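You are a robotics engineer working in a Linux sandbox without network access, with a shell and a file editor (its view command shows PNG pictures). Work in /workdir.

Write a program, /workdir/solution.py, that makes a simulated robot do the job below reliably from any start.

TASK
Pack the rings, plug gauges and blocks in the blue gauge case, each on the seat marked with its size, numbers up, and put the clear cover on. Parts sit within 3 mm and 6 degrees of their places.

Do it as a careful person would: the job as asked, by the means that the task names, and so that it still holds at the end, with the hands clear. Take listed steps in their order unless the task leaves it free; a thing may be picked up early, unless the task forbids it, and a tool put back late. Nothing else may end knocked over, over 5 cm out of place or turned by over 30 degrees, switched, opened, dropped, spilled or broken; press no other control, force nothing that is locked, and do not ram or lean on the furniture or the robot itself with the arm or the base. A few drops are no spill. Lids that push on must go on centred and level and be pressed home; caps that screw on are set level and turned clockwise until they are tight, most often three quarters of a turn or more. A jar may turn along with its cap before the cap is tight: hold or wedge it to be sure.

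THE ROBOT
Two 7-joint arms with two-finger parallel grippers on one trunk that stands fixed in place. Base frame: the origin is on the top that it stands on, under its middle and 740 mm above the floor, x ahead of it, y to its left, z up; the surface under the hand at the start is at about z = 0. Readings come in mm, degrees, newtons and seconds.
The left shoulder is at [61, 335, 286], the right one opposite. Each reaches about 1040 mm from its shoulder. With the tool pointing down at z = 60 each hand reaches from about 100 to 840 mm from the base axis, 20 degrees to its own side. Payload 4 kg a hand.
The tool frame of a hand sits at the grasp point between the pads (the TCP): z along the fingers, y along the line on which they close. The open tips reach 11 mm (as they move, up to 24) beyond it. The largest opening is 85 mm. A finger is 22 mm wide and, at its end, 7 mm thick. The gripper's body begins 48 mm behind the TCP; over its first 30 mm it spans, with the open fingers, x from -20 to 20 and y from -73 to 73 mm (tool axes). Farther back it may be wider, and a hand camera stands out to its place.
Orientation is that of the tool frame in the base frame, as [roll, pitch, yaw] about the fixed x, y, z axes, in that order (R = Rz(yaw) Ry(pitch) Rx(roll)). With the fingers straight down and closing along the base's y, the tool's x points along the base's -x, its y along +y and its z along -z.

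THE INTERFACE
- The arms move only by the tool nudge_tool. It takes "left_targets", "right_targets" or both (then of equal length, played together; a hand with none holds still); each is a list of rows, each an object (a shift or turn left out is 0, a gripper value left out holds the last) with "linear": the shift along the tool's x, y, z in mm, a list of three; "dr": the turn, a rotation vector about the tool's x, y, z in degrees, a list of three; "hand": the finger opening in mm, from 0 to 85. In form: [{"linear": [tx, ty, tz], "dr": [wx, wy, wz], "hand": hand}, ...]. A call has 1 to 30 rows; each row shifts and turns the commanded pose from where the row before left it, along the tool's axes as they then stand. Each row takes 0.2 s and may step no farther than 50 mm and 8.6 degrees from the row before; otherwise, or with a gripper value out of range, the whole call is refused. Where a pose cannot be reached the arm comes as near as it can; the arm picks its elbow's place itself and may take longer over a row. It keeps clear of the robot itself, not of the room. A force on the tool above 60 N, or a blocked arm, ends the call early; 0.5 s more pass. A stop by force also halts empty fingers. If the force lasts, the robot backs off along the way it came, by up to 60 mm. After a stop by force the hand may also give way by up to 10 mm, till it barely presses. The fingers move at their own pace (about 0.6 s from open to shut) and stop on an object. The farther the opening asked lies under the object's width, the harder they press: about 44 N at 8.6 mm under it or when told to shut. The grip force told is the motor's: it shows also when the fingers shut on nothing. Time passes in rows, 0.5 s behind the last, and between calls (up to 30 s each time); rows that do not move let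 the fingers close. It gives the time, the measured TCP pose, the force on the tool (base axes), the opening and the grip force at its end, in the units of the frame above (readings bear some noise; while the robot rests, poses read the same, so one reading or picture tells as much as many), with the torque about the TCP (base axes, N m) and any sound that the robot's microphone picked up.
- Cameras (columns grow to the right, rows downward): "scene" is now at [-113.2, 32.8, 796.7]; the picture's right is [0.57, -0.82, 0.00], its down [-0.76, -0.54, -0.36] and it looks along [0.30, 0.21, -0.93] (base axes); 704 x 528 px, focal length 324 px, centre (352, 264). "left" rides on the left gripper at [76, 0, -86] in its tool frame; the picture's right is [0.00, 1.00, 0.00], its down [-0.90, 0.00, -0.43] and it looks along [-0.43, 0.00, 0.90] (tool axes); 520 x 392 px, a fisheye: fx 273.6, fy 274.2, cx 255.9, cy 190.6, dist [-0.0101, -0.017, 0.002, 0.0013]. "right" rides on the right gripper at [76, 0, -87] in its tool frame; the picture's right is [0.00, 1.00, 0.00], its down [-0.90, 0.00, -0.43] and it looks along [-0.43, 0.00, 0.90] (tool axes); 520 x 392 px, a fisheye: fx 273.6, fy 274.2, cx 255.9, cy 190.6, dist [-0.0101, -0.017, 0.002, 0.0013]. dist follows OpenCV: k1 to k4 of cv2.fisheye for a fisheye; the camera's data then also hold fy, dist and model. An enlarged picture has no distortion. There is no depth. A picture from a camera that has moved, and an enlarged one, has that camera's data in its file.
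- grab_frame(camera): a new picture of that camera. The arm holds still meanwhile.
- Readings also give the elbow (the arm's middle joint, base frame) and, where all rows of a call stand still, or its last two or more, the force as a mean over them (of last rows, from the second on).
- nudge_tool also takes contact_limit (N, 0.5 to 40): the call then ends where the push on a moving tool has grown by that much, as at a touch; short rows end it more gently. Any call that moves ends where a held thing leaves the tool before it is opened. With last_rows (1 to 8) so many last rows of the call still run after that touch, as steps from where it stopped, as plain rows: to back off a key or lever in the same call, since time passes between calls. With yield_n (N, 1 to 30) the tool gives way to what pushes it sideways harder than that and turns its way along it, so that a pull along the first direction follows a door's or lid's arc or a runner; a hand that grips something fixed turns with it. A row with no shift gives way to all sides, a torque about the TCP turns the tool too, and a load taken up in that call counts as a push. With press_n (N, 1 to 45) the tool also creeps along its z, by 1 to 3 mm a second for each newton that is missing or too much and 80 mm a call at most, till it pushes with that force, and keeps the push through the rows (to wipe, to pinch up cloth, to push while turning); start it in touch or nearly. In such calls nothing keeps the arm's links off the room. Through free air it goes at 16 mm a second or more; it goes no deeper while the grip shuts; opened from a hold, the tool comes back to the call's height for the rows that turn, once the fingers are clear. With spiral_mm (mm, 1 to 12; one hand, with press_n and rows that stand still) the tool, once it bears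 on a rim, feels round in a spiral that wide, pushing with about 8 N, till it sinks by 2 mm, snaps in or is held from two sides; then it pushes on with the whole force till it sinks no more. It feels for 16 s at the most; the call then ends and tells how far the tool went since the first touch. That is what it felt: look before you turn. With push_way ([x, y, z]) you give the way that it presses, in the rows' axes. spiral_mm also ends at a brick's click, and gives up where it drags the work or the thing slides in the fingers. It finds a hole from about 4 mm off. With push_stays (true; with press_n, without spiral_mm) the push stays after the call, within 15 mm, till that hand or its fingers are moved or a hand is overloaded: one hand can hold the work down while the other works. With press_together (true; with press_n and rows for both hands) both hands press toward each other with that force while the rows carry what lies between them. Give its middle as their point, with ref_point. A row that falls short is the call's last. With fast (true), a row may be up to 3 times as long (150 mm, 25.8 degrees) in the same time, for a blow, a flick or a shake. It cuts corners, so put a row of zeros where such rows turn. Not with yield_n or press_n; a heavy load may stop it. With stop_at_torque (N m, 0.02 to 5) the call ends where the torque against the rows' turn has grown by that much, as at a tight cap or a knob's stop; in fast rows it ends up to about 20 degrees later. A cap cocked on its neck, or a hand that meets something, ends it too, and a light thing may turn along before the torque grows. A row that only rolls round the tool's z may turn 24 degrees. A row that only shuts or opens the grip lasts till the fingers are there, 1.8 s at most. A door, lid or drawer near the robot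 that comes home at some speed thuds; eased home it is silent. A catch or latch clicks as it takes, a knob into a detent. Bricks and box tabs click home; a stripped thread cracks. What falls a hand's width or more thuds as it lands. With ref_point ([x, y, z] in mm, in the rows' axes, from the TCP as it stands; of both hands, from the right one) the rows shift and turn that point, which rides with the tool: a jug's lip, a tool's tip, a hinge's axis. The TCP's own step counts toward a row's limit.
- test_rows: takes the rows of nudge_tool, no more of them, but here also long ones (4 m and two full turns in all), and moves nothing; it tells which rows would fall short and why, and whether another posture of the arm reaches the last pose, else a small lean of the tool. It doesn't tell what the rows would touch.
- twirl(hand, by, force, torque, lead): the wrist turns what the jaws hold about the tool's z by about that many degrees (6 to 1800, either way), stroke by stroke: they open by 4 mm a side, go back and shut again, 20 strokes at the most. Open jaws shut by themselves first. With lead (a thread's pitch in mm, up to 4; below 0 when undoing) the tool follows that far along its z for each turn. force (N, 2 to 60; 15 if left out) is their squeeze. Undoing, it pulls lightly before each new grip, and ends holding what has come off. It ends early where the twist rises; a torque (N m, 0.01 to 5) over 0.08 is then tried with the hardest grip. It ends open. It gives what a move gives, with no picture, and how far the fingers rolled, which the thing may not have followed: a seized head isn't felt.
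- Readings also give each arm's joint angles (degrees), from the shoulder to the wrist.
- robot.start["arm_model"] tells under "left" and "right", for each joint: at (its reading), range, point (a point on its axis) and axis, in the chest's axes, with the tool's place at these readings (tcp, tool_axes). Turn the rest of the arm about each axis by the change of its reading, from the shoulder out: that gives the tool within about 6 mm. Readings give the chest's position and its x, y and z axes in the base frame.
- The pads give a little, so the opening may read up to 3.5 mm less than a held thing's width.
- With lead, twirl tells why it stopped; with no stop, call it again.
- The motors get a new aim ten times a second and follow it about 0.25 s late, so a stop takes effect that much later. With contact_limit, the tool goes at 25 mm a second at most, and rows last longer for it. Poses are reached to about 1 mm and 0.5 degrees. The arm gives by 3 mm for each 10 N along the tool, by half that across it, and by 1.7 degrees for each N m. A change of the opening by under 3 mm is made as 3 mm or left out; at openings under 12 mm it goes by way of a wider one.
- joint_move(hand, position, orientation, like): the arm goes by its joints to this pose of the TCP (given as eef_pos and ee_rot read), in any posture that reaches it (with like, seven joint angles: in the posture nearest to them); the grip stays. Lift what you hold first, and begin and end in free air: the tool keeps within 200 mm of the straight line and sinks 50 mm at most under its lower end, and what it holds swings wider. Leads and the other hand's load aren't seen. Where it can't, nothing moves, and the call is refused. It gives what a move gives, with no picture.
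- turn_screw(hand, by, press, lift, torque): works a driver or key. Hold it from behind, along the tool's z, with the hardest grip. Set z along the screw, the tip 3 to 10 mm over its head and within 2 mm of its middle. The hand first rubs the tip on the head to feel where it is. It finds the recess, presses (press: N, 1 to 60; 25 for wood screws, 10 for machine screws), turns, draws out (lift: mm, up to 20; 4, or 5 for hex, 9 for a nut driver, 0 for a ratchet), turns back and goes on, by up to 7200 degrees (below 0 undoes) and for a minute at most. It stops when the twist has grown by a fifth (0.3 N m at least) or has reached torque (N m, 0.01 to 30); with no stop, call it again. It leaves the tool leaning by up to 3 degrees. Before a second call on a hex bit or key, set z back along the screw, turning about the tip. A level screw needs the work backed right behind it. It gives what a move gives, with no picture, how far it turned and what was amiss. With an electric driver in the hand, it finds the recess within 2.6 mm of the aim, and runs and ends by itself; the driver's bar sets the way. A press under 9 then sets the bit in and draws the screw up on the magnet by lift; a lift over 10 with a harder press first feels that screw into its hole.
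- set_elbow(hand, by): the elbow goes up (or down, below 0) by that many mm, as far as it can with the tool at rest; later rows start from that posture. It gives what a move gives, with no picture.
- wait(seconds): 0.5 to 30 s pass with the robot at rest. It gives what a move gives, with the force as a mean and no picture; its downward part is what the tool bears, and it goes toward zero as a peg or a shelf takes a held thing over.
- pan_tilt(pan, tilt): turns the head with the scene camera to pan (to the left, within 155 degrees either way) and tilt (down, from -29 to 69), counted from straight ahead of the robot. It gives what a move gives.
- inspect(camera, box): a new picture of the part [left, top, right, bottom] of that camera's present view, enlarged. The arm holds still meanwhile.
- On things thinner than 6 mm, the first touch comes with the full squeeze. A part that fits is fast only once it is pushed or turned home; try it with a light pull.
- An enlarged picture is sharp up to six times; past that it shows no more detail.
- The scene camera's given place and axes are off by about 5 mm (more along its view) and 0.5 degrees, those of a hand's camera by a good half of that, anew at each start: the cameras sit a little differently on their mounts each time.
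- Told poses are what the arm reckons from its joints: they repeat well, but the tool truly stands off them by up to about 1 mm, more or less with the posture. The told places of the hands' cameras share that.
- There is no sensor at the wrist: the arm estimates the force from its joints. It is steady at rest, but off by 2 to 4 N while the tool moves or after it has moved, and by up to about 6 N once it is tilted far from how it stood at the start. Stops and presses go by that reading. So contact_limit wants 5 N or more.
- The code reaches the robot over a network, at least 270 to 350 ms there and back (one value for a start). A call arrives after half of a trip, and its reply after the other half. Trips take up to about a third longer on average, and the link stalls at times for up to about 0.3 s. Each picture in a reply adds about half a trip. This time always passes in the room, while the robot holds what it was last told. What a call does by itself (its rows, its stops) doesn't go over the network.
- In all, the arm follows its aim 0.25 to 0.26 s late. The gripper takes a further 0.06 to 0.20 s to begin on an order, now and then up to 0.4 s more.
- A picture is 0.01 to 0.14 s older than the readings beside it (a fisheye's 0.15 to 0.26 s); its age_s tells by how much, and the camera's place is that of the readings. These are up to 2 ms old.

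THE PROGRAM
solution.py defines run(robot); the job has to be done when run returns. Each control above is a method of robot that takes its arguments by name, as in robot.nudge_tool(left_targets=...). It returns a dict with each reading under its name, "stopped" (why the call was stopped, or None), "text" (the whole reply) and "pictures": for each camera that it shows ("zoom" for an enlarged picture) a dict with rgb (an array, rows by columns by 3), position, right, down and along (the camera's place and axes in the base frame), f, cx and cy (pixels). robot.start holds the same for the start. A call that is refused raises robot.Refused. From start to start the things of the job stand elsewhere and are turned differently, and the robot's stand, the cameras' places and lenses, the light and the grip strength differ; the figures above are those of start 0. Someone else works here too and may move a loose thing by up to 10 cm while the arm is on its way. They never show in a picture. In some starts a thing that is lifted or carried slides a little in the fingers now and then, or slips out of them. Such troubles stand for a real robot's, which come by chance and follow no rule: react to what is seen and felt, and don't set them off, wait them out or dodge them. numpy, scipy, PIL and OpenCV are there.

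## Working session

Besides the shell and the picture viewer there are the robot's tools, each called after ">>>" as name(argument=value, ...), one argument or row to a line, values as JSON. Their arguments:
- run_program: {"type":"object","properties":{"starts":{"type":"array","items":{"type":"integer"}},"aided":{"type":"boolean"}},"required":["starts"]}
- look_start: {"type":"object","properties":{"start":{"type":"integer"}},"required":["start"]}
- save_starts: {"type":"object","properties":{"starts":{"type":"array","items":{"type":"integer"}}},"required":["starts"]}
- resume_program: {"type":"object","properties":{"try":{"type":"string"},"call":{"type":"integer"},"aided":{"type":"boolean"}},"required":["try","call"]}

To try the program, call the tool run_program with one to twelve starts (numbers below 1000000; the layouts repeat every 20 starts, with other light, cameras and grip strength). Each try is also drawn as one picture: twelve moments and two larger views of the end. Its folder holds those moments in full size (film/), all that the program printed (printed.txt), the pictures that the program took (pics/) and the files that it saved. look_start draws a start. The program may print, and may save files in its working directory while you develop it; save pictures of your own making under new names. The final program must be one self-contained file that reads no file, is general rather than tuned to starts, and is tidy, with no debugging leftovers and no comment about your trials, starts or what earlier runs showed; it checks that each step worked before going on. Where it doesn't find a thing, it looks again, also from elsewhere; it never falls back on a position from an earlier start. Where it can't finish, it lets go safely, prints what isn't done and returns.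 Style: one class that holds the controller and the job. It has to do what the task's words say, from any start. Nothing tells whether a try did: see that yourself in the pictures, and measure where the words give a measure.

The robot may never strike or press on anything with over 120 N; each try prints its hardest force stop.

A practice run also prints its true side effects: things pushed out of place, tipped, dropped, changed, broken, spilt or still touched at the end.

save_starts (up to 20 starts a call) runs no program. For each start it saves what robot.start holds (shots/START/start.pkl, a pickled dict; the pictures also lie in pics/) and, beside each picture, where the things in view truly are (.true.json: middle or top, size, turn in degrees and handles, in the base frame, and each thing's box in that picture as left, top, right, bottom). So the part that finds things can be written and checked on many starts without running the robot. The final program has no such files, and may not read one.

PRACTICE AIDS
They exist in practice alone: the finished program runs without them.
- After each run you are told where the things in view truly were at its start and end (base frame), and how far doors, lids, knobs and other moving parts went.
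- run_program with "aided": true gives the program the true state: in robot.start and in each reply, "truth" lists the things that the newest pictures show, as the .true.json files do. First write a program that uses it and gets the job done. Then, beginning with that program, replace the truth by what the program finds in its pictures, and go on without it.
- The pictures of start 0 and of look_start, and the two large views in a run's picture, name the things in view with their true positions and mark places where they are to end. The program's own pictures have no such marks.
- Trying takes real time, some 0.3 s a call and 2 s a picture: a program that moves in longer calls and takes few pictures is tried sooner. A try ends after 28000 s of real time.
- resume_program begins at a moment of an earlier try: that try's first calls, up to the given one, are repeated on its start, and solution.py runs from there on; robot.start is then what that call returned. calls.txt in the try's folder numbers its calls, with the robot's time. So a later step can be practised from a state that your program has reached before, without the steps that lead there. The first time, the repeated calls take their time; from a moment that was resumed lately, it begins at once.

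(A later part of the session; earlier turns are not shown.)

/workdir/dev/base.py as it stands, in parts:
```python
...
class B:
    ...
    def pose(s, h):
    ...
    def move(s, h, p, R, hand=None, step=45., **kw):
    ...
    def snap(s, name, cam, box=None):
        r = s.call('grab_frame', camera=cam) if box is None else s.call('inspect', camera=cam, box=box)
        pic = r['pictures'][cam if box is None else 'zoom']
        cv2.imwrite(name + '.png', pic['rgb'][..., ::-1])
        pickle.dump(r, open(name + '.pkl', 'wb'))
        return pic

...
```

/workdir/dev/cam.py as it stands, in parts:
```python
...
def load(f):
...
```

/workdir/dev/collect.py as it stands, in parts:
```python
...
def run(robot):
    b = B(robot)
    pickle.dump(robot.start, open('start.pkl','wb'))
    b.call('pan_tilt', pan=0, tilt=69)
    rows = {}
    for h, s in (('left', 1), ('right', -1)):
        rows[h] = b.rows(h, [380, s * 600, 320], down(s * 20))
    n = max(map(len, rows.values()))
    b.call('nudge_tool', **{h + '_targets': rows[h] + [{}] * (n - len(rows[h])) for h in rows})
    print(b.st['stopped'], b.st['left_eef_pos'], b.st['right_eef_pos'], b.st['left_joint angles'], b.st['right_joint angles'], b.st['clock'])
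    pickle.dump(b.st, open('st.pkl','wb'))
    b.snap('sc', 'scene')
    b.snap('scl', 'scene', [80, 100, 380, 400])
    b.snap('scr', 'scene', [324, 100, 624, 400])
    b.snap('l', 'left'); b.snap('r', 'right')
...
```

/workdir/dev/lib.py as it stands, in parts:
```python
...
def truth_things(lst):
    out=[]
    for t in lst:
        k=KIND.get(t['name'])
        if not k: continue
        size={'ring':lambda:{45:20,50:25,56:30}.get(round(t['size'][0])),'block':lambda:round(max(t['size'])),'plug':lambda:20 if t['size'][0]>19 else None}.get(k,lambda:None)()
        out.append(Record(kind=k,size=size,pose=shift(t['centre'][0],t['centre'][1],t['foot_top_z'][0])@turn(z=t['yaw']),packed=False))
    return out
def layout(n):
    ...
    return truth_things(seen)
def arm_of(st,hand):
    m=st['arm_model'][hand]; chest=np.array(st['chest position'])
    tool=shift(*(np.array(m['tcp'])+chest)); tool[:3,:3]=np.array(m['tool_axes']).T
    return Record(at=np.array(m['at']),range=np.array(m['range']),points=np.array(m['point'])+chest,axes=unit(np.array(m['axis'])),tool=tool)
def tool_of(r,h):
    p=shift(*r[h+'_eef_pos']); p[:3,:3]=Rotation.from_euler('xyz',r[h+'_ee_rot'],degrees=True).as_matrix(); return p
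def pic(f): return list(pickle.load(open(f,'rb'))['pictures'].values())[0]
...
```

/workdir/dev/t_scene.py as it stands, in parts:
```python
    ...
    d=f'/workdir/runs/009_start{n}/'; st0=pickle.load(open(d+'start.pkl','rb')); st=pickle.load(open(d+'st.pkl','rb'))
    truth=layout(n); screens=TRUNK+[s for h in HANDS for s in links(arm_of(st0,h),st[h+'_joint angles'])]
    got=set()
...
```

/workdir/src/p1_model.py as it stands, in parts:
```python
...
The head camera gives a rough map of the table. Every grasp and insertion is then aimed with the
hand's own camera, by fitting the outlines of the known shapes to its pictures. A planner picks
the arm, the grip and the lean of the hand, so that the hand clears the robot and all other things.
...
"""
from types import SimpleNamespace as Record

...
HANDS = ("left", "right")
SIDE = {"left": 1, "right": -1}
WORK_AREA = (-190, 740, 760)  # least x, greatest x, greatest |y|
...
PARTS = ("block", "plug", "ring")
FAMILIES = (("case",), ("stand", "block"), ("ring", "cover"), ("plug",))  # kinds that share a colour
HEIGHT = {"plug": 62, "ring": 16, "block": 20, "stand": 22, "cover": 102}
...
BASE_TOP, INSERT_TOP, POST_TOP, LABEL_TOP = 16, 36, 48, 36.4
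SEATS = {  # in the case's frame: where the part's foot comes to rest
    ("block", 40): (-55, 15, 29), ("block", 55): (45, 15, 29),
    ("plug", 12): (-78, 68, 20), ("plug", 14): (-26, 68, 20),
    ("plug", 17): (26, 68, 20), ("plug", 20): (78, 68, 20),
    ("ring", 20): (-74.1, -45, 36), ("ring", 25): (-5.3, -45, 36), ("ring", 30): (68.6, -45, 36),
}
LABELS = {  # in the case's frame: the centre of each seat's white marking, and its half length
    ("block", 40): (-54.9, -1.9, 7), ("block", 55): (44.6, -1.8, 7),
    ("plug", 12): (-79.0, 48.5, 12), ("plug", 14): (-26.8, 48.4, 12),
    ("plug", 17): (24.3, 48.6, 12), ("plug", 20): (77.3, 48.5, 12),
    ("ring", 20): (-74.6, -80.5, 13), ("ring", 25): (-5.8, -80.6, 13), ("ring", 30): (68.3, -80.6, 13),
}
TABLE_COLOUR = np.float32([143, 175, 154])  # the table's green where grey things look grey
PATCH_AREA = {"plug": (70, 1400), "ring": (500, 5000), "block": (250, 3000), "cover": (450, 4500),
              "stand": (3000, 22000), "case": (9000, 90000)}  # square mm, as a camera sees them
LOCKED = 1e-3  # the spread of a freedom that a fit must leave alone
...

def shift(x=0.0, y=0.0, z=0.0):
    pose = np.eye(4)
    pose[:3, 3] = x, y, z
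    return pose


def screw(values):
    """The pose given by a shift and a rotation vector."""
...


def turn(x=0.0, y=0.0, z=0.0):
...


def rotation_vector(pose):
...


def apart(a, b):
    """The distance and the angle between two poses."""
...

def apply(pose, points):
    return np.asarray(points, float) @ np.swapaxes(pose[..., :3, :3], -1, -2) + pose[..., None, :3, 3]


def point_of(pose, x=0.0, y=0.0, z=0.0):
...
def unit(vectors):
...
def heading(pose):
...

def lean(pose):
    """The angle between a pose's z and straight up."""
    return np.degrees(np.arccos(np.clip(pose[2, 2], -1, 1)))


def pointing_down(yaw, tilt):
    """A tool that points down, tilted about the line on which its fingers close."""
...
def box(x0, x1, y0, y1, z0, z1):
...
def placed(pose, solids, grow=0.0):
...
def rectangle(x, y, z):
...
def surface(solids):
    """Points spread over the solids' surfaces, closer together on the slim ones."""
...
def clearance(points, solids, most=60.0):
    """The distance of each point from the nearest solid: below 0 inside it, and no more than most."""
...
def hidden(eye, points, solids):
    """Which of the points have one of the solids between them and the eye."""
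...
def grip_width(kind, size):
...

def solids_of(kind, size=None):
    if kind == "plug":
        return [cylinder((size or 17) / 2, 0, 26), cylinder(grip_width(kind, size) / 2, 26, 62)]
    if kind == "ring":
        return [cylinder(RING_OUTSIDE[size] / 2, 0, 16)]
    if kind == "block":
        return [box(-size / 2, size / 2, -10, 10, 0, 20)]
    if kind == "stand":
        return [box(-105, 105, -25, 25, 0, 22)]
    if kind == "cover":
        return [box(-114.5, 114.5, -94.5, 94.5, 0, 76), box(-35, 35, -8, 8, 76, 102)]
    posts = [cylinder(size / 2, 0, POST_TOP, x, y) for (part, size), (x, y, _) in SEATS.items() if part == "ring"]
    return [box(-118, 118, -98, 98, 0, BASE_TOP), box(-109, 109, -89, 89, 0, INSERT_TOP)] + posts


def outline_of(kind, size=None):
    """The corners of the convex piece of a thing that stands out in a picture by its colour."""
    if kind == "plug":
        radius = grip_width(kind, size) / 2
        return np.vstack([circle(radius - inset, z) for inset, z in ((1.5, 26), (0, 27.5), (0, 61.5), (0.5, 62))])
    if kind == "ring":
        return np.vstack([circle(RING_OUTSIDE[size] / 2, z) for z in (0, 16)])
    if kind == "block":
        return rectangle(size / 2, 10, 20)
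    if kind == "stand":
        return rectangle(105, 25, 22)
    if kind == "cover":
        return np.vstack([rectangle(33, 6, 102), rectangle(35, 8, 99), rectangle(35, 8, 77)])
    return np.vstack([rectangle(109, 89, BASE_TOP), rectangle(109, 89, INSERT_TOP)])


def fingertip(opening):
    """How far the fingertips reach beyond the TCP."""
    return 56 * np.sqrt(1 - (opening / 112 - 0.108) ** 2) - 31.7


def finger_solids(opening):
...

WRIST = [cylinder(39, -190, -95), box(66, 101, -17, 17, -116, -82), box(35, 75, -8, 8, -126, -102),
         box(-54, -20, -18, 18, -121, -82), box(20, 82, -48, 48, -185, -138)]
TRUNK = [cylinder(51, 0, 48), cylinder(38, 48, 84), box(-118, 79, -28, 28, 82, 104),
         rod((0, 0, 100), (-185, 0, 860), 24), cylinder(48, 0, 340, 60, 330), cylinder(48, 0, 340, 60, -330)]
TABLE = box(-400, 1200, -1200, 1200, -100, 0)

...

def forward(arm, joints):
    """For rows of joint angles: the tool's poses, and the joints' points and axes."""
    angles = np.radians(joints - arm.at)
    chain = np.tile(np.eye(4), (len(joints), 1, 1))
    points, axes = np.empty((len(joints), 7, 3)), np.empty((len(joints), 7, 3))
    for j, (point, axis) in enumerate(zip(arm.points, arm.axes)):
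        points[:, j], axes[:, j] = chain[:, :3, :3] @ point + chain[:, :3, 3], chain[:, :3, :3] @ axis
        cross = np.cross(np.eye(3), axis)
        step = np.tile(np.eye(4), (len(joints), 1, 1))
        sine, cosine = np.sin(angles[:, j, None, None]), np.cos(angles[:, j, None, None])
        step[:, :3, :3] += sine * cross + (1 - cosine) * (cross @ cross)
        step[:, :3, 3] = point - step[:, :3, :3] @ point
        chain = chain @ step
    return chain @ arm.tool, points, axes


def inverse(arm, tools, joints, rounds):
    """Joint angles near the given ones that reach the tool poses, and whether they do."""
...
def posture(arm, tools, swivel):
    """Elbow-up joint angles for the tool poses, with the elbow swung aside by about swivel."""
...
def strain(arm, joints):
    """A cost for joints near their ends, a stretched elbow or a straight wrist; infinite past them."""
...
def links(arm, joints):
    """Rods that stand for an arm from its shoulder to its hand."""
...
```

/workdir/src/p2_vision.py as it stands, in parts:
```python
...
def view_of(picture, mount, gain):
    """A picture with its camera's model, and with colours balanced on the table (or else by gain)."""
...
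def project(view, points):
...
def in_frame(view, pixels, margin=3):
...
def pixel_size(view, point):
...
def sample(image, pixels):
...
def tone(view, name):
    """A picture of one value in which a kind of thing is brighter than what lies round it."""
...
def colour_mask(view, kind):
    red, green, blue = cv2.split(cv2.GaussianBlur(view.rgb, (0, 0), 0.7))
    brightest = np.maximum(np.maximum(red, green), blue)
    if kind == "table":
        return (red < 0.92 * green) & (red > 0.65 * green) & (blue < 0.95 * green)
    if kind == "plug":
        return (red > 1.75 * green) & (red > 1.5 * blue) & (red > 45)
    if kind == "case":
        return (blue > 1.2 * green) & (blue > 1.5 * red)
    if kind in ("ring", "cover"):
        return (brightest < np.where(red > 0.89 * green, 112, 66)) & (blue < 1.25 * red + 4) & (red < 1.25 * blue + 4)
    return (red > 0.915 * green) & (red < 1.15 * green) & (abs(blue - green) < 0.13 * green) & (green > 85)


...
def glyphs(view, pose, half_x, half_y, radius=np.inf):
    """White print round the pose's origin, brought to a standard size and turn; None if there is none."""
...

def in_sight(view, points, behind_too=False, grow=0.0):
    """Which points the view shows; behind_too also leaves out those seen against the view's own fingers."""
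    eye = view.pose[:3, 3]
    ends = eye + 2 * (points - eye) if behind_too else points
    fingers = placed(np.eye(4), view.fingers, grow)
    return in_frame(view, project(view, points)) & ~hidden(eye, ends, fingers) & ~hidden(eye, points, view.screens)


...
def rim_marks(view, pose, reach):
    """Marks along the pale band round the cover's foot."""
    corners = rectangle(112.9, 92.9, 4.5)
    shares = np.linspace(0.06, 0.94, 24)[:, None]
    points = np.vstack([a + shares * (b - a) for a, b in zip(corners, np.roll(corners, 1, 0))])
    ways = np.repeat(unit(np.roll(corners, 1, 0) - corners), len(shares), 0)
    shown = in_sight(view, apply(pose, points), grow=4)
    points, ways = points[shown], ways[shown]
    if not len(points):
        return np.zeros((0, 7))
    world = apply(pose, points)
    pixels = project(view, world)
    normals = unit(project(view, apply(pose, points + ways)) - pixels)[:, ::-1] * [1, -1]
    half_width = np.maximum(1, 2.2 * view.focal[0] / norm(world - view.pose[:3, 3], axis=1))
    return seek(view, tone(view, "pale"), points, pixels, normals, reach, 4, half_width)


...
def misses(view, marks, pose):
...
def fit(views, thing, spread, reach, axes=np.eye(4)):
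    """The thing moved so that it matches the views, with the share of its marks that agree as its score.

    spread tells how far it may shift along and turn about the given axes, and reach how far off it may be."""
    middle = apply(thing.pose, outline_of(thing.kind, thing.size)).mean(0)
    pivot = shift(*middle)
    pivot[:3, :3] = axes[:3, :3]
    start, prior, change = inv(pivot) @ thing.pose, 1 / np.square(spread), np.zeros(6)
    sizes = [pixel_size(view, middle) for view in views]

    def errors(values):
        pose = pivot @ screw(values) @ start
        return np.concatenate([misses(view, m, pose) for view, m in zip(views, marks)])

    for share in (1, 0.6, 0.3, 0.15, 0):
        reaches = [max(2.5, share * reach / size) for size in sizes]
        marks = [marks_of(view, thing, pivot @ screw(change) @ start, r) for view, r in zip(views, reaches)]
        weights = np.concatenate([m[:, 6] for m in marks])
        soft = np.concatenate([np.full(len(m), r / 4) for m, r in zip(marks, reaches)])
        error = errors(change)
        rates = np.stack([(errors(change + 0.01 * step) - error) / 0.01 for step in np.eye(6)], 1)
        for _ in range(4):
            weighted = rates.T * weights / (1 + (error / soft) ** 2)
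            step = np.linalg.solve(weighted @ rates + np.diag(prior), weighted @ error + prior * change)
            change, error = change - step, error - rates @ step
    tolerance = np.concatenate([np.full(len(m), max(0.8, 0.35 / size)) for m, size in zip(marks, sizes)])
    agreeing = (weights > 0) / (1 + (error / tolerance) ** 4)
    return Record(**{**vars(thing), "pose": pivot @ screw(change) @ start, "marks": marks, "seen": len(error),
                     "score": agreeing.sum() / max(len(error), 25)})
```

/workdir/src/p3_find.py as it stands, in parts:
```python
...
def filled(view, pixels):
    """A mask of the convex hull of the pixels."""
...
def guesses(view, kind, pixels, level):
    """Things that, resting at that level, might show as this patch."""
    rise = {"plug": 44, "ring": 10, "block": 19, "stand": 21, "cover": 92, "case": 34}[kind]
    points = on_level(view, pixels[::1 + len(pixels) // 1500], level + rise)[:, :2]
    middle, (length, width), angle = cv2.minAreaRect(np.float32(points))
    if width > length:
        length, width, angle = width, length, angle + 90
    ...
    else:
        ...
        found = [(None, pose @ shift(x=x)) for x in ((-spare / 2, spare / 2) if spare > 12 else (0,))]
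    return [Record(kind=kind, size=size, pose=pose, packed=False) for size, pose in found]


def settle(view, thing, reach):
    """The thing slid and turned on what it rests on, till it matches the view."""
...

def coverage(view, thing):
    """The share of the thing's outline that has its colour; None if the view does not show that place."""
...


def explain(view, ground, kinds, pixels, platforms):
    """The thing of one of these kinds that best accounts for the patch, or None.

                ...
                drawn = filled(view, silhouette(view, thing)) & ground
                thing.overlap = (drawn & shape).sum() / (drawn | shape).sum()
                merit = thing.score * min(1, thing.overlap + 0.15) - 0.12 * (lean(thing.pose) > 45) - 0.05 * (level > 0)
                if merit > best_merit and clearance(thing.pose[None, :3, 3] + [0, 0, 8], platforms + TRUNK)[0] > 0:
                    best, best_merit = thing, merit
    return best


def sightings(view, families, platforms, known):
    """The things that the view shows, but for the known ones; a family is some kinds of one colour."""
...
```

```bash
cd /workdir; python3 - <<'E'
s=open('src/p1_model.py').read()
s=s.replace('''from types import''','''from functools import lru_cache
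from types import''')
s=s.replace('''def shift(x=0.0''','''def changed(record, **fields):
    return Record(**{**vars(record), **fields})


def shift(x=0.0''',1)
s=s.replace('''def apply(pose, points):''','''def steps_along(start, poses, distance, angle):
    """The way from start through the poses, in steps no longer than that distance and angle."""
    steps = []
    for goal in poses:
        way, spin = goal[:3, 3] - start[:3, 3], rotation_vector(inv(start) @ goal)
        count = int(max(norm(way) / distance, norm(spin) / angle)) + 1
        steps += [shift(*way * k / count) @ start @ turn(*spin * k / count) for k in range(1, count + 1)]
        start = goal
    return steps


def rows_of(start, poses, opening=None):
    moves = [inv(a) @ b for a, b in zip([start] + poses, poses)]
    grip = {} if opening is None else {"hand": float(opening)}
    return [{"linear": move[:3, 3].tolist(), "dr": rotation_vector(move).tolist(), **grip} for move in moves]


def apply(pose, points):''',1)
s=s.replace('''def lean(pose):
    """The angle between a pose's z and straight up."""
    return np.degrees(np.arccos(np.clip(pose[2, 2], -1, 1)))''','''def lean(pose):
    """The angle between a pose's z and straight up."""
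    return np.degrees(np.arccos(np.clip(pose[..., 2, 2], -1, 1)))''')
s=s.replace('''def solids_of(kind, size=None):''','''@lru_cache(maxsize=None)
def solids_of(kind, size=None):''')
s=s.replace('''def outline_of(kind, size=None):''','''@lru_cache(maxsize=None)
def outline_of(kind, size=None):''')
s=s.replace('''TABLE = box(''','''WRIST_POINTS = surface(WRIST)
TABLE = box(''')
s=s.replace('''WRIST = [cyl''','''@lru_cache(maxsize=None)
def finger_points(opening):
    return surface(finger_solids(opening))


WRIST = [cyl''')
s=s.replace('''def forward(arm, joints):''','''def arm_of(start, hand):
    model, chest = start["arm_model"][hand], np.array(start["chest position"])
    tool = shift(*chest + model["tcp"])
    tool[:3, :3] = Rotation.from_matrix(np.transpose(model["tool_axes"])).as_matrix()
    return Record(at=np.array(model["at"]), range=np.array(model["range"]), points=chest + model["point"],
                  axes=unit(np.array(model["axis"])), tool=tool)


def forward(arm, joints):''')
open('src/p1_model.py','w').write(s)
s=open('src/p2_vision.py').read()
s=s.replace("return (red > 1.75 * green) & (red > 1.5 * blue) & (red > 45)","return (red > 1.4 * green) & (green < 1.25 * blue + 6) & (red > 45)")
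s=s.replace('''    tolerance = np.concatenate([np.full(len(m), max(0.8, 0.35 / size)) for m, size in zip(marks, sizes)])''','''    slack = max(0.35, 0.006 * np.ptp(outline_of(thing.kind, thing.size)))
    tolerance = np.concatenate([np.full(len(m), max(0.8, slack / size)) for m, size in zip(marks, sizes)])''')
s=s.replace('''    return Record(**{**vars(thing), "pose": pivot @ screw(change) @ start, "marks": marks, "seen": len(error),
                     "score": agreeing.sum() / max(len(error), 25)})''','''    return changed(thing, pose=pivot @ screw(change) @ start, marks=marks, seen=len(error),
                   score=agreeing.sum() / max(len(error), 25))''')
open('src/p2_vision.py','w').write(s)
s=open('dev/lib.py').read()
a=s.index('def arm_of'); b=s.index('def tool_of'); s=s[:a]+s[b:]
open('dev/lib.py','w').write(s)
E
cat > dev/t_ik.py <<'E'
from lib import *
st=pickle.load(open('/workdir/shots/0/start.pkl','rb'))
for h in HANDS:
    arm=arm_of(st,h); s=SIDE[h]
    print(h,arm.axes[0],arm.range[:,1])
    for sw in (0,35,-35):
        tools=np.array([shift(400,s*100,60)@pointing_down(s*y,0) for y in (0,60,140,220,300)])
        t=time.time(); j,ok=posture(arm,tools,sw); t=time.time()-t
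        print(sw,ok,np.round(strain(arm,j),1),round(t,3)); print(np.round(j[[0,2,4]]))
    tools=np.array([shift(r*np.cos(a)+60,s*330+r*np.sin(a),60)@pointing_down(y,t) for r in (250,400,550,680) for a in (-2,-1,0,1) for y in range(0,360,45) for t in (-45,0,45)])
    t=time.time(); j,ok=posture(arm,tools,0); print(len(tools),ok.mean(),np.isfinite(strain(arm,j))[ok].mean(),time.time()-t, np.percentile(abs(j[ok,2]),[50,90,100]))
E
cd dev; python3 t_ik.py
```

```text
left [ 0.  0. -1.] [175. 126. 175. 145. 175. 117. 175.]
0 [ True  True  True  True  True] [0.1 0.  0.  0.  0.5] 0.005
[[  34.   34.   -0.  112.    0.   33.  146.]
 [  34.   34.   -0.  112.    0.   33.    6.]
 [  34.   34.   -0.  112.    0.   33. -154.]]
35 [ True  True  True  True  True] [1.6 0.  0.  0.  0. ] 0.004
[[  48.   35.   20.  113.  -20.   35.  165.]
 [  48.   35.   20.  113.  -20.   35.   25.]
 [  48.   35.   20.  113.  -20.   35. -134.]]
-35 [ True  True  True  True  True] [ 0.  0.  0.  0. inf] 0.004
[[  20.   36.  -19.  112.   20.   35.  127.]
 [  20.   36.  -19.  112.   20.   35.  -13.]
 [  21.   36.  -19.  112.   20.   35. -172.]]
384 0.8645833333333334 0.7560240963855421 0.021780967712402344 [ 7.30164087 39.72998282 76.07107917]
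right [0. 0. 1.] [175. 126. 175. 145. 175. 117. 175.]
0 [ True  True  True  True  True] [0.1 0.  0.  0.  0.5] 0.004
[[  34.   35.   -0.  112.    0.   33.  146.]
 [  34.   35.   -0.  112.    0.   33.    6.]
 [  34.   35.   -0.  112.    0.   33. -154.]]
35 [ True  True  True  True  True] [1.5 0.  0.  0.  0. ] 0.004
[[  48.   35.   20.  113.  -20.   35.  165.]
 [  48.   35.   20.  113.  -20.   35.   25.]
 [  48.   35.   20.  113.  -20.   35. -134.]]
-35 [ True  True  True  True  True] [ 0.  0.  0.  0. inf] 0.004
[[  20.   36.  -19.  112.   20.   35.  127.]
 [  20.   36.  -19.  112.   20.   35.  -13.]
 [  21.   36.  -19.  112.   20.   35. -172.]]
384 0.8645833333333334 0.75 0.022517681121826172 [ 7.09716119 39.45189673 76.05846987]
```

```bash
cd /workdir; cat >> src/p3_find.py <<'E'


def is_gone(view, thing):
    """Whether the view shows the thing's place, and nothing of its colour there."""
    corners = apply(thing.pose, outline_of(thing.kind, thing.size))
    size = pixel_size(view, corners.mean(0))
    if size > 2 or in_sight(view, corners, grow=3).mean() < 0.9:
        return False
    shape = filled(view, project(view, corners))
    around = cv2.distanceTransform(np.uint8(~shape), cv2.DIST_L2, 3) <= thing.doubt / size
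    return (colour_mask(view, thing.kind) & around).sum() < 0.15 * shape.sum()


def right_way_round(view, case):
    """The case, or the case turned by half a turn: whichever has bright posts where its posts belong."""
    posts = [(x, y, POST_TOP) for (kind, _), (x, y, _) in SEATS.items() if kind == "ring"]
    poses = [case.pose, case.pose @ turn(z=180)]
    return changed(case, pose=max(poses, key=lambda p: sample(tone(view, "print"), project(view, apply(p, posts))).sum()))


def camera_mount(views, cases):
    """How a hand's camera truly sits, and the case's pose, from the case as fitted to several views."""
    start = shift(*np.mean([case.pose[:2, 3] for case in cases], 0)) @ turn(z=heading(cases[0].pose))
    marks = [case.marks[0][case.marks[0][:, 6] > 1] for case in cases]
    spread = np.r_[5, 5, 8, 0.5, 0.5, 0.5, 20, 20, 5, np.full(3 * len(views), 0.35)]

    def solution(values):
        return screw(values[:6]), shift(*values[6:8]) @ start @ turn(z=values[8])

    def errors(values):
        mount, pose = solution(values)
        offsets = values[9:].reshape(-1, 3)
        return np.concatenate([misses(changed(view, pose=shift(*offset) @ view.told @ mount), m, pose) / 0.25
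                               for view, offset, m in zip(views, offsets, marks)] + [values / spread])

    return solution(least_squares(errors, np.zeros(len(spread)), loss="soft_l1", f_scale=2).x)
E
python3 - <<'E'
s=open('/workdir/src/p3_find.py').read()
a=s.index('def coverage'); b=s.index('def explain'); s=s[:a]+s[b:]
s=s.replace('''                thing.overlap = (drawn & shape).sum() / (drawn | shape).sum()
                merit = thing.score * min(1, thing.overlap + 0.15) - 0.12 * (lean(thing.pose) > 45) - 0.05 * (level > 0)
                if merit > best_merit and clearance(thing.pose[None, :3, 3] + [0, 0, 8], platforms + TRUNK)[0] > 0:
''','''                overlap = (drawn & shape).sum() / (drawn | shape).sum()
                merit = thing.score * min(1, overlap + 0.25) - 0.12 * (lean(thing.pose) > 45) - 0.05 * (level > 0)
                room = kind not in PARTS or clearance(thing.pose[None, :3, 3] + [0, 0, 8], platforms + TRUNK)[0] > 0
                if merit > best_merit and room and thing.seen >= (25 if kind == "plug" else 62):
''')
s=s.replace('''    return [Record(kind=kind, size=size, pose=pose, packed=False) for size, pose in found]''','''    return [Record(kind=kind, size=size, pose=pose, packed=False, setbacks=0) for size, pose in found]''')
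open('/workdir/src/p3_find.py','w').write(s)
s=open('/workdir/src/p1_model.py').read()
s=s.replace('''PATCH_AREA = {''','''GRIP_LINE = {  # the height that the pads' middle line passes, and the least height of the fingertips
    "plug": (46, 31), "ring": (16, 1.8), "block": (20, 8.8), "cover": (102, 79)}
ENGAGEMENT = {"plug": 16, "ring": 12, "block": 7, "cover": 20}  # how far a thing sinks into its seat
STAND_OFF, CLOSE_BY = 150, 45  # the hand looks at a thing from these distances before it grips
HOVER = 80  # and from this height above a seat
PATCH_AREA = {''',1)
open('/workdir/src/p1_model.py','w').write(s)
E
cat > src/p4_plan.py <<'E'


# ---------------------------------------------------------------- grips and what they cost

def shapes(things, margin=1.0):
    """The solids of the things, widened by that share of the doubt about their places."""
    return [s for t in things for s in placed(t.pose, solids_of(t.kind, t.size), margin * t.doubt * np.array([1, 1, 0]))]


def likenesses(kind, pose):
    """The poses in which a thing of that kind is the same as in this one."""
    round_thing = kind in ("plug", "ring") and lean(pose) < 45
    return np.array([pose @ turn(z=angle) for angle in range(0, 360, 15 if round_thing else 180)])


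def grips(thing):
    """Ways to hold the thing, the plainest first: each has the tool's pose in the thing's frame."""
    line, floor = GRIP_LINE[thing.kind]
    found = []
    for tilt in (0, 15, -15, 30, -30, 45, -45, 60, -60):
        for yaw in (0, 90) if thing.kind == "block" else (0,):
            width = thing.size if yaw else grip_width(thing.kind, thing.size)
            sine, cosine = abs(np.sin(np.radians(tilt))), np.cos(np.radians(tilt))
            depth = min(23, (line - floor - 11 * sine) / cosine)
            tips = shift(z=line) @ pointing_down(yaw, tilt) @ shift(z=depth)
            poses = np.array([pose for pose in likenesses(thing.kind, thing.pose) if lean(pose @ tips) > 117])
            if not len(poses):
                continue
            lowest = apply(poses[0] @ tips, rectangle(11, width / 2 + 7, 0))[:, 2].min()
            ground = min(apply(thing.pose, surface(solids_of(thing.kind, thing.size)))[:, 2].min(), thing.pose[2, 3])
            back = max(0, ground + 1.5 - lowest) / -(poses[0] @ tips)[2, 2]
            steepest = max(abs(tilt), 180 - lean(poses[0] @ tips))
            found.append(Record(pose=tips @ shift(z=-fingertip(width) - back), width=width, poses=poses,
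                                cost=(steepest / 32) ** 2 + steepest / 50 + 0.4 * bool(yaw)))
    return sorted(found, key=lambda grip: grip.cost)


def crowding(gaps, least, ample):
    """A cost that grows as the gaps shrink from ample to least, and is infinite below that."""
    return np.where(gaps < least, np.inf, 3 * np.clip((ample - gaps) / (ample - least), 0, 1) ** 2)


def hand_cost(tools, opening, obstacles, ground):
    """For each way (a row of tool poses), how close the hand comes to things; its tips may skim the ground."""
    fingers = apply(tools, finger_points(round(opening)))
    gaps = np.minimum(clearance(fingers, obstacles, 15).min((1, 2)),
                      clearance(apply(tools, WRIST_POINTS), obstacles + ground, 21).min((1, 2)) - 6)
    return np.where(clearance(fingers, ground, 5).min((1, 2)) > 0.5, crowding(gaps, 2.5, 14), np.inf)


def arm_cost(arm, tools, obstacles):
    """For each way, the cost of the arm's best posture from its first pose to its last, and the last joint angles."""
    swivels = (0, 50, -50)
    first, reached = (np.concatenate(parts) for parts in zip(*(posture(arm, tools[:, 0], s) for s in swivels)))
    last, reached_last = inverse(arm, np.tile(tools[:, -1], (len(swivels), 1, 1)), first, 5)
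    cost = np.where(reached & reached_last, np.maximum(strain(arm, first), strain(arm, last)), np.inf)
    for joints in (first, last):
        _, points, _ = forward(arm, joints)
        shares = np.linspace(0, 1, 7)[:, None]
        bones = np.concatenate([points[:, a, None] + shares * (points[:, b] - points[:, a])[:, None]
                                for a, b in ((2, 3), (3, 5), (5, 6))], 1)
        cost = cost + 0.5 * crowding(clearance(bones, obstacles, 90).min(1) - 46, 6, 40)
    cost = (cost + abs(first[:, 2]) / 60).reshape(len(swivels), -1)
    best = cost.argmin(0), np.arange(len(tools))
    return cost[best], last.reshape(len(swivels), -1, 7)[best]
E
cat > src/p5_job.py <<'E'


class GaugePacker:
    """Moves the arms, keeps track of the things on the table and does the job.

    A step that does not work out raises RuntimeError; the job then takes stock and tries again."""

    def __init__(self, robot):
        self.robot, self.readings = robot, robot.start
        self.arms = {hand: arm_of(robot.start, hand) for hand in HANDS}
        self.aims = {hand: self.tool(hand) for hand in HANDS}
        self.gains = dict.fromkeys(HANDS + ("scene",), np.ones(3, np.float32))
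        self.lenses = {hand: view_of(robot.start["pictures"][hand], np.eye(4), 1) for hand in HANDS}
        for hand, lens in self.lenses.items():
            lens.pose = inv(self.tool(hand)) @ lens.told
        self.mounts = {}  # for each calibrated camera, how it sits off its told pose
        self.numbers = {}  # for each plug size, its marking on the case
        self.hand = None  # the hand at work, while the other is parked
        self.things, self.load, self.barred = [], None, []
        self.unseen = np.zeros((0, 3))

    # ------------------------------------------------------------ readings and plain moves

    def call(self, name, **arguments):
        reply = getattr(self.robot, name)(**arguments)
        if "left_eef_pos" in reply:
            self.readings = reply
        return reply

    def tool(self, hand=None):
        hand = hand or self.hand
        pose = shift(*self.readings[hand + "_eef_pos"])
        pose[:3, :3] = Rotation.from_euler("xyz", self.readings[hand + "_ee_rot"], degrees=True).as_matrix()
        return pose

    def joints(self, hand=None):
        return np.array(self.readings[(hand or self.hand) + "_joint angles"], float)

    def opening(self):
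        return self.readings[self.hand + "_grip_width"]

    def play(self, poses, opening=None, **options):
        """Steps the working hand through the poses, and tells whether it got to the last."""
        rows = rows_of(self.aims[self.hand], poses, opening)
        for first in range(0, len(rows), 30):
            reply = self.call("nudge_tool", **{self.hand + "_targets": rows[first:first + 30]}, **options)
            if reply["stopped"]:
                break
        distance, angle = apart(self.tool(), poses[-1])
        on_aim = distance < 2 and angle < 1.2 and not reply["stopped"]
        self.aims[self.hand] = poses[-1] if on_aim else self.tool()
        if self.load and self.opening() < self.load.width - 5:
            raise RuntimeError(f"the {self.load.thing.kind} slipped out of the fingers")
        return distance < 6 and angle < 3 and not reply["stopped"]

    def glide(self, poses, opening=None, step=45):
        """Goes through free air in straight lines, pausing at sharp corners and at the end."""
        corners = [self.aims[self.hand]] + list(poses)
        steps = []
        for before, corner, after in zip(corners, corners[1:], corners[2:] + [None]):
            steps += steps_along(before, [corner], step, 8.3)
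            if after is None or unit((corner - before)[:3, 3]) @ unit((after - corner)[:3, 3]) < 0.6:
                steps.append(corner)
        if not self.play(steps, opening):
            raise RuntimeError(f"the {self.hand} hand did not get there ({self.readings['stopped'] or 'out of reach'})")

    def feel(self, pose, limit, step=5):
        """Goes slowly to the pose, or till the hand meets something; tells whether it got there."""
        return self.play(steps_along(self.aims[self.hand], [pose], step, 1), contact_limit=limit)

    def set_fingers(self, opening):
        self.play([self.aims[self.hand]], opening)

    def verdict(self, hand, poses, opening):
        rows = rows_of(self.aims[hand], list(poses), opening)
        try:
            return self.call("test_rows", **{hand + "_targets": rows})["text"]
        except self.robot.Refused as refusal:
            return str(refusal)

    def can_follow(self, poses, opening):
        return "every row is in reach" in self.verdict(self.hand, poses, opening)

    def can_reach(self, hand, pose, opening):
        """Asks the robot whether some posture reaches the pose, and remembers it if none does."""
        verdict = self.verdict(hand, [pose], opening)
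        if "every row is in reach" in verdict or "another posture of the arm reaches" in verdict:
            return True
        self.barred.append((hand, pose))
        return False

    # ------------------------------------------------------------ travel

    def obstacles(self, *leave_out):
        return TRUNK + shapes(t for t in self.things if all(t is not other for other in leave_out))

    def cargo(self, opening):
        """Points on the hand and on what it holds, in the tool's frame."""
        points = [finger_points(round(opening)), WRIST_POINTS]
        if self.load:
            points.append(apply(self.load.pose, surface(solids_of(self.load.thing.kind, self.load.thing.size))))
        return np.vstack(points)

    def routes(self, goal, joints, opening):
        """Ways to the goal that clear everything, the lowest first; they swing the way the joints would."""
        start, now, cargo = self.aims[self.hand], self.joints(), self.cargo(opening)
        obstacles = self.obstacles() + [TABLE]

        def bottom(pose):
            return apply(pose, cargo)[:, 2].min()

        def gap(poses):
            return clearance(apply(np.array(poses), cargo), obstacles, 20).min()

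        shares = np.linspace(0, 1, int(abs(joints - now).max() / 24) + 2)
        swing = [start, *forward(self.arms[self.hand], now + shares[:, None] * (joints - now))[0][1:-1], goal]
        needed = min(13, 0.85 * gap([start, goal]))
        distance, angle = apart(start, goal)
        if distance < 70 and angle < 20 and gap(steps_along(start, [goal], 15, 5)) > needed:
            yield [goal]
        if lean(np.array(swing)).min() < 110:
            return
        for floor in (76, 97, 120, 170, 250):
            for bulge in (0, 130):
                heights = np.maximum(floor, bottom(start) + shares * (bottom(goal) - bottom(start)))
                route = [shift(bulge * np.sin(np.pi * share), 0, height - bottom(pose)) @ pose
                         for pose, share, height in zip(swing, shares, heights)]
                route = route[int(heights[0] < bottom(start) + 0.01):] + [goal] * int(heights[-1] > bottom(goal) + 0.01)
                if gap(steps_along(start, route, 25, 12)) > needed:
                    yield route

    def travel(self, goal, joints, opening=None, onward=()):
        """Brings the hand to the goal, in a posture from which it can go on through the onward poses."""
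        widest = max(opening or 0, self.opening())
        for _, route in zip(range(2), self.routes(goal, joints, widest)):
            if self.can_follow(route + list(onward), opening):
                self.glide(route, opening)
                return True
        return self.swing_over(goal, joints, opening, onward)

    def swing_over(self, goal, joints, opening, onward):
        """Travels by the joints, well above everything."""
        cargo = self.cargo(max(opening or 0, self.opening()))
        rise, high = (shift(z=max(0, 175 - apply(pose, cargo)[:, 2].min())) @ pose for pose in (self.aims[self.hand], goal))
        ways = steps_along(self.aims[self.hand], [rise], 20, 9) + steps_along(goal, [high], 20, 9)
        if clearance(apply(np.array(ways), cargo), self.obstacles(), 20).min() < 2 or not self.can_follow([rise], None):
            return False
        self.glide([rise])
        try:
            self.call("joint_move", hand=self.hand, position=high[:3, 3].tolist(), like=joints.tolist(),
                      orientation=Rotation.from_matrix(high[:3, :3]).as_euler("xyz", degrees=True).tolist())
        except self.robot.Refused:
            return False
        self.aims[self.hand] = self.tool()
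        if not self.can_follow([goal, *onward], opening):
            return False
        self.glide([goal], opening)
        return True

    def park(self):
        """Takes the working hand out to its own side, where it looks down at that end of the table."""
        side = SIDE[self.hand]
        for x, y, z in ((400, 580, 320), (330, 620, 380)):
            goal = shift(x, side * y, z) @ pointing_down(side * 140, 0)
            if self.travel(goal, posture(self.arms[self.hand], goal[None], 0)[0][0], None if self.load else 85):
                self.hand = None
                return
        raise RuntimeError(f"the {self.hand} arm found no way aside")

    def use(self, hand):
        if self.hand not in (None, hand):
            self.park()
        self.hand = hand

    # ------------------------------------------------------------ looking

    def look(self, camera=None, window=None):
        """A view of that camera or of the working hand's, enlarged if a window is given."""
        camera = camera or self.hand
        if window is None:
            picture = self.call("grab_frame", camera=camera)["pictures"][camera]
        else:
            picture = self.call("inspect", camera=camera, box=[int(edge) for edge in window])["pictures"]["zoom"]
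        view = view_of(picture, self.mounts.get(camera, np.eye(4)), self.gains[camera])
        self.gains[camera] = view.gain
        view.accuracy = 0.016 if camera == "scene" else 0.006 if camera in self.mounts else 0.035
        view.screens = placed(np.eye(4), TRUNK, 4)
        for hand in HANDS:
            if hand == camera:
                view.fingers = placed(self.tool(hand), finger_solids(self.readings[hand + "_grip_width"]))
                view.screens += links(self.arms[hand], self.joints(hand))[:1]
            else:
                view.screens += links(self.arms[hand], self.joints(hand))
        return view

    def close_up(self, points):
        """An enlarged view of these points by the working hand's camera."""
        lens = self.lenses[self.hand]
        pixels = project(changed(lens, pose=self.tool() @ lens.pose @ self.mounts.get(self.hand, np.eye(4))), points)
        limits = np.array(lens.rgb.shape[1::-1])
        half = np.clip(np.ptp(pixels, axis=0).max() / 2 + 12, 42, limits.min() / 2 - 1)
        middle = np.clip((pixels.min(0) + pixels.max(0)) / 2, half, limits - half)
        return self.look(window=np.r_[middle - half, middle + half])

    def all_of(self, kind, packed=None):
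        return [t for t in self.things if t.kind == kind and packed in (None, t.packed)]

    def case(self):
        return self.all_of("case")[0]

    def forget(self, thing):
        self.things = [t for t in self.things if t is not thing]

    def take_stock(self, view):
        """Brings the list of things up to date with what the view shows."""
        eye = view.pose[:3, 3]
        platforms = [s for t in self.all_of("case") + self.all_of("stand") for s in shapes([t], 0) if not s.round]
        loose = [t for t in self.things if not t.packed]
        families = FAMILIES[1:] if self.mounts else FAMILIES
        matched = []
        for new in sightings(view, families, platforms, [t for t in self.things if t.packed]):
            new.doubt = min(20, view.accuracy * norm(new.pose[:3, 3] - eye) * max(1, 80 / new.seen) ** 2)
            new = right_way_round(view, new) if new.kind == "case" else new
            twins = [t for t in loose if t.kind == new.kind and all(t is not other for other in matched)]
            old = min(twins, key=lambda t: norm(middle_of(t) - middle_of(new)), default=None)
            moved = old is None or norm(middle_of(old) - middle_of(new)) > old.doubt + new.doubt + 10
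            if old is None or (moved and new.kind in PARTS):
                self.things.append(new)
                continue
            matched.append(old)
            if new.doubt < 1.5 * old.doubt or (moved and new.kind == "cover" and new.score > 0.6):
                same_handle = new.kind == "plug" and grip_width("plug", old.size) == grip_width("plug", new.size)
                old.size, old.pose, old.doubt = old.size if same_handle else new.size, new.pose, new.doubt
        for thing in loose:
            if thing.kind not in ("case", "stand") and all(thing is not other for other in matched):
                others = shapes([t for t in self.things if t is not thing], 0)
                if is_gone(changed(view, screens=view.screens + others), thing):
                    self.forget(thing)
        blinds = changed(view, screens=placed(np.eye(4), view.screens, 22))
        sharp = norm(self.unseen - eye, axis=1) / view.focal[0] < 2.2
        self.unseen = self.unseen[~(sharp & in_sight(blinds, self.unseen, grow=8, margin=25))]

    def survey(self):
        """Looks over the whole table with the head camera, with both arms out of the way."""
        for hand in HANDS if not self.things else filter(None, [self.hand]):
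            self.hand = hand
            self.park()
        x, y = np.meshgrid(np.arange(WORK_AREA[0] + 40, WORK_AREA[1], 40), np.arange(40 - WORK_AREA[2], WORK_AREA[2], 40))
        cells = np.c_[x.ravel(), y.ravel(), np.full(x.size, 15.0)]
        self.unseen = cells[clearance(cells, TRUNK) > 10]
        self.call("pan_tilt", pan=0, tilt=69)
        whole = self.look("scene")
        for y in (0, 330, -330):
            corners = project(whole, rectangle(400, 330, 0) + [270, y, 0])
            limits = whole.rgb.shape[1::-1]
            self.take_stock(self.look("scene", np.r_[corners.min(0).clip(0, limits), corners.max(0).clip(0, limits)]))
        for hand in HANDS:
            if not self.all_of("cover"):
                self.take_stock(self.look(hand))

    def vantage(self, point, distance, hands=HANDS, shun=()):
        """Brings a hand's camera to look at the point, not turned like the shunned poses; tells whether it did."""
        tools = np.array([shift(*point) @ pointing_down(yaw, tilt) @ shift(z=-distance)
                          for tilt in (0, 20, -20, 40, -40, 55) for yaw in range(0, 360, 20)])
        base = ((180 - lean(tools)) / 30) ** 2 + hand_cost(tools[:, None], 85, self.obstacles(), [TABLE])
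        for pose in shun:
            base += 8 * np.exp(-(norm(rotation_vector(inv(pose) @ tools), axis=1) / 55) ** 2)
        screens = placed(np.eye(4), TRUNK, 10)
        base += [np.inf if hidden(point_of(tool, 76, 0, -86), point[None], screens)[0] else 0 for tool in tools]
        options = []
        for hand in hands:
            costs, joints = self.reach_cost(hand, tools[:, None], self.obstacles())
            options += zip(base + costs + self.effort(hand, joints), [hand] * len(tools), tools, joints)
        for cost, hand, tool, joints in sorted(options, key=lambda option: option[0])[:5]:
            if np.isfinite(cost):
                self.use(hand)
                if self.travel(tool, joints, 85):
                    return True
                self.barred.append((hand, tool))
        return False

    def search(self, found, near):
        """Looks at the places that no picture has shown yet, nearest first, till found() is true."""
        for _ in range(12):
            if found() or not len(self.unseen):
                break
            spot = self.unseen[norm(self.unseen[:, :2] - near, axis=1).argmin()]
            self.unseen = self.unseen[norm(self.unseen - spot, axis=1) > 45]
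            if self.vantage(spot, 230):
                self.take_stock(self.look())
        return found()

    def calibrate(self):
        """Finds how the working hand's camera sits, from three views of the case."""
        views, cases, tools = [], [], []
        while len(views) < 3:
            if len(tools) > 5 or not self.vantage(point_of(self.case().pose, z=INSERT_TOP), 190, [self.hand], tools):
                raise RuntimeError(f"the {self.hand} camera got no good views of the case")
            tools.append(self.tool())
            view = self.look()
            case = fit([self.without_parts(view)], self.case(), [20, 20, 8, 1, 1, 4], 25)
            if (case.marks[0][:, 6] > 1).sum() >= 8:
                views.append(view)
                cases.append(case)
                self.learn_numbers(case.pose)
        self.mounts[self.hand], self.case().pose = camera_mount(views, cases)
        self.case().doubt = 0.5
        for view in views:
            self.take_stock(changed(view, pose=view.told @ self.mounts[self.hand], accuracy=0.006))

    def without_parts(self, view):
        """The view, knowing what is hidden by the parts that stand round or ride in the hand."""
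        solids = shapes([t for t in self.things if t.kind in PARTS], 0) + shapes([self.case()], 0)[2:]
        if self.load and self.load.thing.kind in PARTS:
            solids += placed(self.tool() @ self.load.pose, solids_of(self.load.thing.kind, self.load.thing.size), 2)
        return changed(view, screens=view.screens + solids)

    def learn_numbers(self, case_pose):
        """Keeps the markings of the plugs' seats, to compare the plugs' own numbers with."""
        labels = {size: case_pose @ shift(x, y, LABEL_TOP) for (kind, size), (x, y, _) in LABELS.items()
                  if kind == "plug" and size not in self.numbers}
        if labels:
            borders = {size: apply(pose, rectangle(15, 7.5, 0)) for size, pose in labels.items()}
            view = self.without_parts(self.close_up(np.vstack(list(borders.values()))))
            for size, pose in labels.items():
                text = glyphs(view, pose, 15, 7.5) if in_sight(view, borders[size], grow=2).all() else None
                if text is not None:
                    self.numbers[size] = text

    def read_number(self, plug):
        """The size that is printed on the plug, or None if it cannot be told."""
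        view = self.close_up(apply(plug.pose, outline_of("plug", plug.size)))
        sharp = max((settle(view, changed(plug, size=size), 4) for size in (None, 20)), key=lambda t: t.score)
        radius = grip_width("plug", sharp.size) / 2 - 0.8
        text = glyphs(view, sharp.pose @ shift(z=HEIGHT["plug"]), radius, radius, radius)
        if text is None or len(self.numbers) < 4:
            return None
        likeness = {size: max((text * model).sum(), (text[::-1, ::-1] * model).sum()) for size, model in self.numbers.items()}
        second, best = sorted(likeness, key=likeness.get)[-2:]
        return best if likeness[best] > 0.7 and likeness[best] - likeness[second] > 0.03 else None

    # ------------------------------------------------------------ planning

    def free_sizes(self, kind):
        return [size for part, size in SEATS if part == kind and all(t.size != size for t in self.all_of(kind, True))]

    def seat_of(self, thing):
        if thing.kind == "cover":
            return self.case().pose @ shift(z=BASE_TOP)
        sizes = self.free_sizes(thing.kind)
        return self.case().pose @ shift(*SEATS[thing.kind, thing.size if thing.size in sizes else sizes[0]])

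    def free_spot(self, thing):
        """A clear place on the table that both arms reach with ease."""
        x, y = np.meshgrid(np.arange(220, 580, 20), np.arange(-260, 261, 20))
        spots = np.c_[x.ravel(), y.ravel(), np.full(x.size, 10.0)]
        room = clearance(spots, self.obstacles(thing), 190 if thing.kind == "cover" else 90)
        return shift(*spots[(room - 0.08 * norm(spots[:, :2] - [390, 0], axis=1)).argmax(), :2])

    def effort(self, hand, joints):
        """A small cost for the time that it takes to get that arm into these postures."""
        return abs(joints - self.joints(hand)).max(1) / 250 + 1.5 * (self.hand not in (None, hand)) + (hand not in self.mounts)

    def reach_cost(self, hand, ways, obstacles):
        costs, joints = arm_cost(self.arms[hand], ways, obstacles)
        for other, pose in self.barred:
            if other == hand:
                alike = norm(rotation_vector(inv(pose) @ ways[:, 0]), axis=1) < 12
                costs[alike & (norm(ways[:, 0, :3, 3] - pose[:3, 3], axis=1) < 20)] = np.inf
        return costs, joints

    def surroundings(self, thing, pose):
        """What the hand has to avoid while the thing rests at that pose, and what the thing rests on."""
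        under = [s for t in self.all_of("case") + self.all_of("stand") for s in shapes([t], 0)
                 if not s.round and clearance(pose[None, :3, 3], [s])[0] < 12 and pose[2, 3] > 13]
        support = [t for t in self.all_of("case") + self.all_of("stand") if clearance(pose[None, :3, 3], shapes([t], 0))[0] < 12]
        posts = [s for t in support for s in shapes([t], 0) if s.round and norm((s.pose - pose)[:2, 3]) > 5] if under else []
        return self.obstacles(thing, *support if under else ()) + posts, [TABLE] + under

    def pick_options(self, thing, grip):
        """For each hand: the cost of each way to take the thing with this grip, with the joints and the opening."""
        obstacles, ground = self.surroundings(thing, thing.pose)
        tools = grip.poses @ grip.pose
        ways = tools[:, None] @ np.array([shift(z=-d) for d in (0, 20, CLOSE_BY, 90, STAND_OFF)])
        openings = grip.width + np.array([18, 9])
        costs = np.array([hand_cost(ways, opening, obstacles, ground) for opening in openings]) + [[0], [0.7]]
        lifts = shift(z=10) @ ways[:, :4] @ inv(grip.pose)
        gaps = clearance(apply(lifts, surface(solids_of(thing.kind, thing.size))), obstacles, 15).min((1, 2))
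        resting = clearance(apply(thing.pose, surface(solids_of(thing.kind, thing.size))), obstacles, 15).min()
        common = costs.min(0) + np.where(gaps < min(4, resting - 1), np.inf, 0)
        options = {}
        for hand in HANDS:
            reach, joints = self.reach_cost(hand, ways, obstacles)
            options[hand] = common + reach + self.effort(hand, joints), joints, openings[costs.argmin(0)]
        return options

    def place_options(self, thing, goal, grip_pose, width, hands):
        """The thing's poses at the goal and, for each hand, the cost of each with its joints at the hover."""
        obstacles, ground = self.surroundings(thing, goal)
        poses = likenesses(thing.kind, goal)
        ways = np.array([shift(z=height) for height in (0, 20, 45, HOVER)]) @ (poses @ grip_pose)[:, None]
        common = hand_cost(ways, width + 10, obstacles, ground)
        options = {hand: self.reach_cost(hand, ways, obstacles) for hand in hands}
        return poses, {hand: (common + reach, joints) for hand, (reach, joints) in options.items()}

    def best_plan(self, thing, goal, limit):
        best = None
        own = placed(np.eye(4), solids_of(thing.kind, thing.size))
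        for grip in grips(thing):
            if grip.cost > (best.cost if best else limit):
                break
            if clearance(apply(grip.pose, self.cargo(grip.width + 9)), own, 10).min() < 2:
                continue
            poses, places = self.place_options(thing, goal, grip.pose, grip.width, HANDS)
            if not any(np.isfinite(costs).any() for costs, _ in places.values()):
                continue
            for hand, (costs, joints, openings) in self.pick_options(thing, grip).items():
                twist = abs(joints[:, None, 6] - places[hand][1][None, :, 6]) / 400
                totals = grip.cost + costs[:, None] + places[hand][0] + twist
                pick, place = np.unravel_index(totals.argmin(), totals.shape)
                if totals.min() < (best.cost if best else np.inf):
                    best = Record(cost=totals.min(), hand=hand, grip=grip, pose=grip.poses[pick], joints=joints[pick],
                                  opening=openings[pick], goal=poses[place])
        return best

    def plan(self, thing):
        """How to get the thing to its seat, or else to a place from where that can be done."""
        for direct in (True, False):
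            for _ in range(8):
                goal = self.seat_of(thing) if direct else self.free_spot(thing)
                plan = self.best_plan(thing, goal, 4 if direct else np.inf)
                if plan is None:
                    break
                plan.direct = direct
                if self.hand not in (None, plan.hand) or all(
                        self.can_reach(plan.hand, pose @ plan.grip.pose, plan.opening) for pose in (plan.pose, plan.goal)):
                    return plan
        raise RuntimeError(f"no arm can take the {thing.kind} where it is")

    # ------------------------------------------------------------ taking

    def follow(self, thing, view):
        """The thing as the view shows it, even if it has been moved."""
        before = list(self.things)
        self.take_stock(view)
        if any(t is thing for t in self.things):
            return thing
        fresh = [t for t in self.all_of(thing.kind, False) if all(t is not other for other in before)]
        if not fresh:
            raise RuntimeError(f"the {thing.kind} is no longer where it was")
        return min(fresh, key=lambda t: norm(middle_of(t) - middle_of(thing)))

    def line_up(self, thing):
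        """Brings a hand to stand off from the thing, checks what and where it is, and gives the plan for it."""
        checked = False
        for _ in range(9):
            plan = self.plan(thing)
            if self.hand != plan.hand or plan.hand not in self.mounts:
                self.use(plan.hand)
                if plan.hand not in self.mounts:
                    self.calibrate()
                checked = False
                continue
            tool = plan.pose @ plan.grip.pose
            stand_off = tool @ shift(z=-STAND_OFF)
            distance, angle = apart(self.aims[self.hand], stand_off)
            if checked and distance < 25 and angle < 10:
                return thing, plan
            if not self.travel(stand_off, plan.joints, plan.opening, [tool]):
                self.barred.append((self.hand, tool))
                continue
            thing = self.follow(thing, self.look())
            if thing.kind == "plug":
                thing.size = self.read_number(thing)
            sizes = self.free_sizes(thing.kind)
            thing.size = sizes[0] if len(sizes) == 1 else thing.size
            checked = thing.kind == "cover" or thing.size in sizes
            if not checked:
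                self.barred.append((self.hand, tool))
        raise RuntimeError(f"could not line up on the {thing.kind}")

    def take(self, thing):
        """Grips and lifts the thing; tells whether it can go straight to its seat."""
        thing, plan = self.line_up(thing)
        thing.pose = plan.pose
        tool = plan.pose @ plan.grip.pose
        self.glide([tool @ shift(z=-STAND_OFF), tool @ shift(z=-CLOSE_BY)], plan.opening)
        seen = settle(self.look(), thing, 6)
        if seen.score < 0.5 or apart(seen.pose, thing.pose)[0] > 5:
            raise RuntimeError(f"the {thing.kind} has moved")
        thing.pose = seen.pose
        tool = seen.pose @ plan.grip.pose
        self.glide([tool @ shift(z=8 - CLOSE_BY)])
        if not self.feel(tool, 9):
            raise RuntimeError(f"the fingers met something on their way round the {thing.kind}")
        self.set_fingers(0)
        if not -4.5 < self.opening() - plan.grip.width < 2:
            raise RuntimeError(f"the fingers did not close on the {thing.kind}")
        self.forget(thing)
        self.load = Record(thing=thing, width=plan.grip.width, pose=inv(self.tool()) @ thing.pose)
        self.load.pose = inv(self.tool()) @ self.held(self.look(), [2, 1, LOCKED, LOCKED, LOCKED, LOCKED], 3).pose
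        lifted = shift(z=10) @ self.aims[self.hand]
        self.glide([lifted, lifted @ shift(z=-60)], step=25)
        return plan.direct

    def held(self, view, spread, reach):
        """The thing in the hand as the view shows it; spread is along and about the tool's axes."""
        return fit([view], changed(self.load.thing, pose=self.tool() @ self.load.pose), spread, reach, self.tool())

    # ------------------------------------------------------------ setting down

    def carry(self, goal):
        """Brings the load to hover over the goal; gives its pose there, or None if the arm cannot do it."""
        for _ in range(5):
            grip = inv(self.load.pose)
            poses, options = self.place_options(self.load.thing, goal, grip, self.load.width, [self.hand])
            costs, joints = options[self.hand]
            best = (costs + self.effort(self.hand, joints)).argmin()
            if not np.isfinite(costs[best]):
                break
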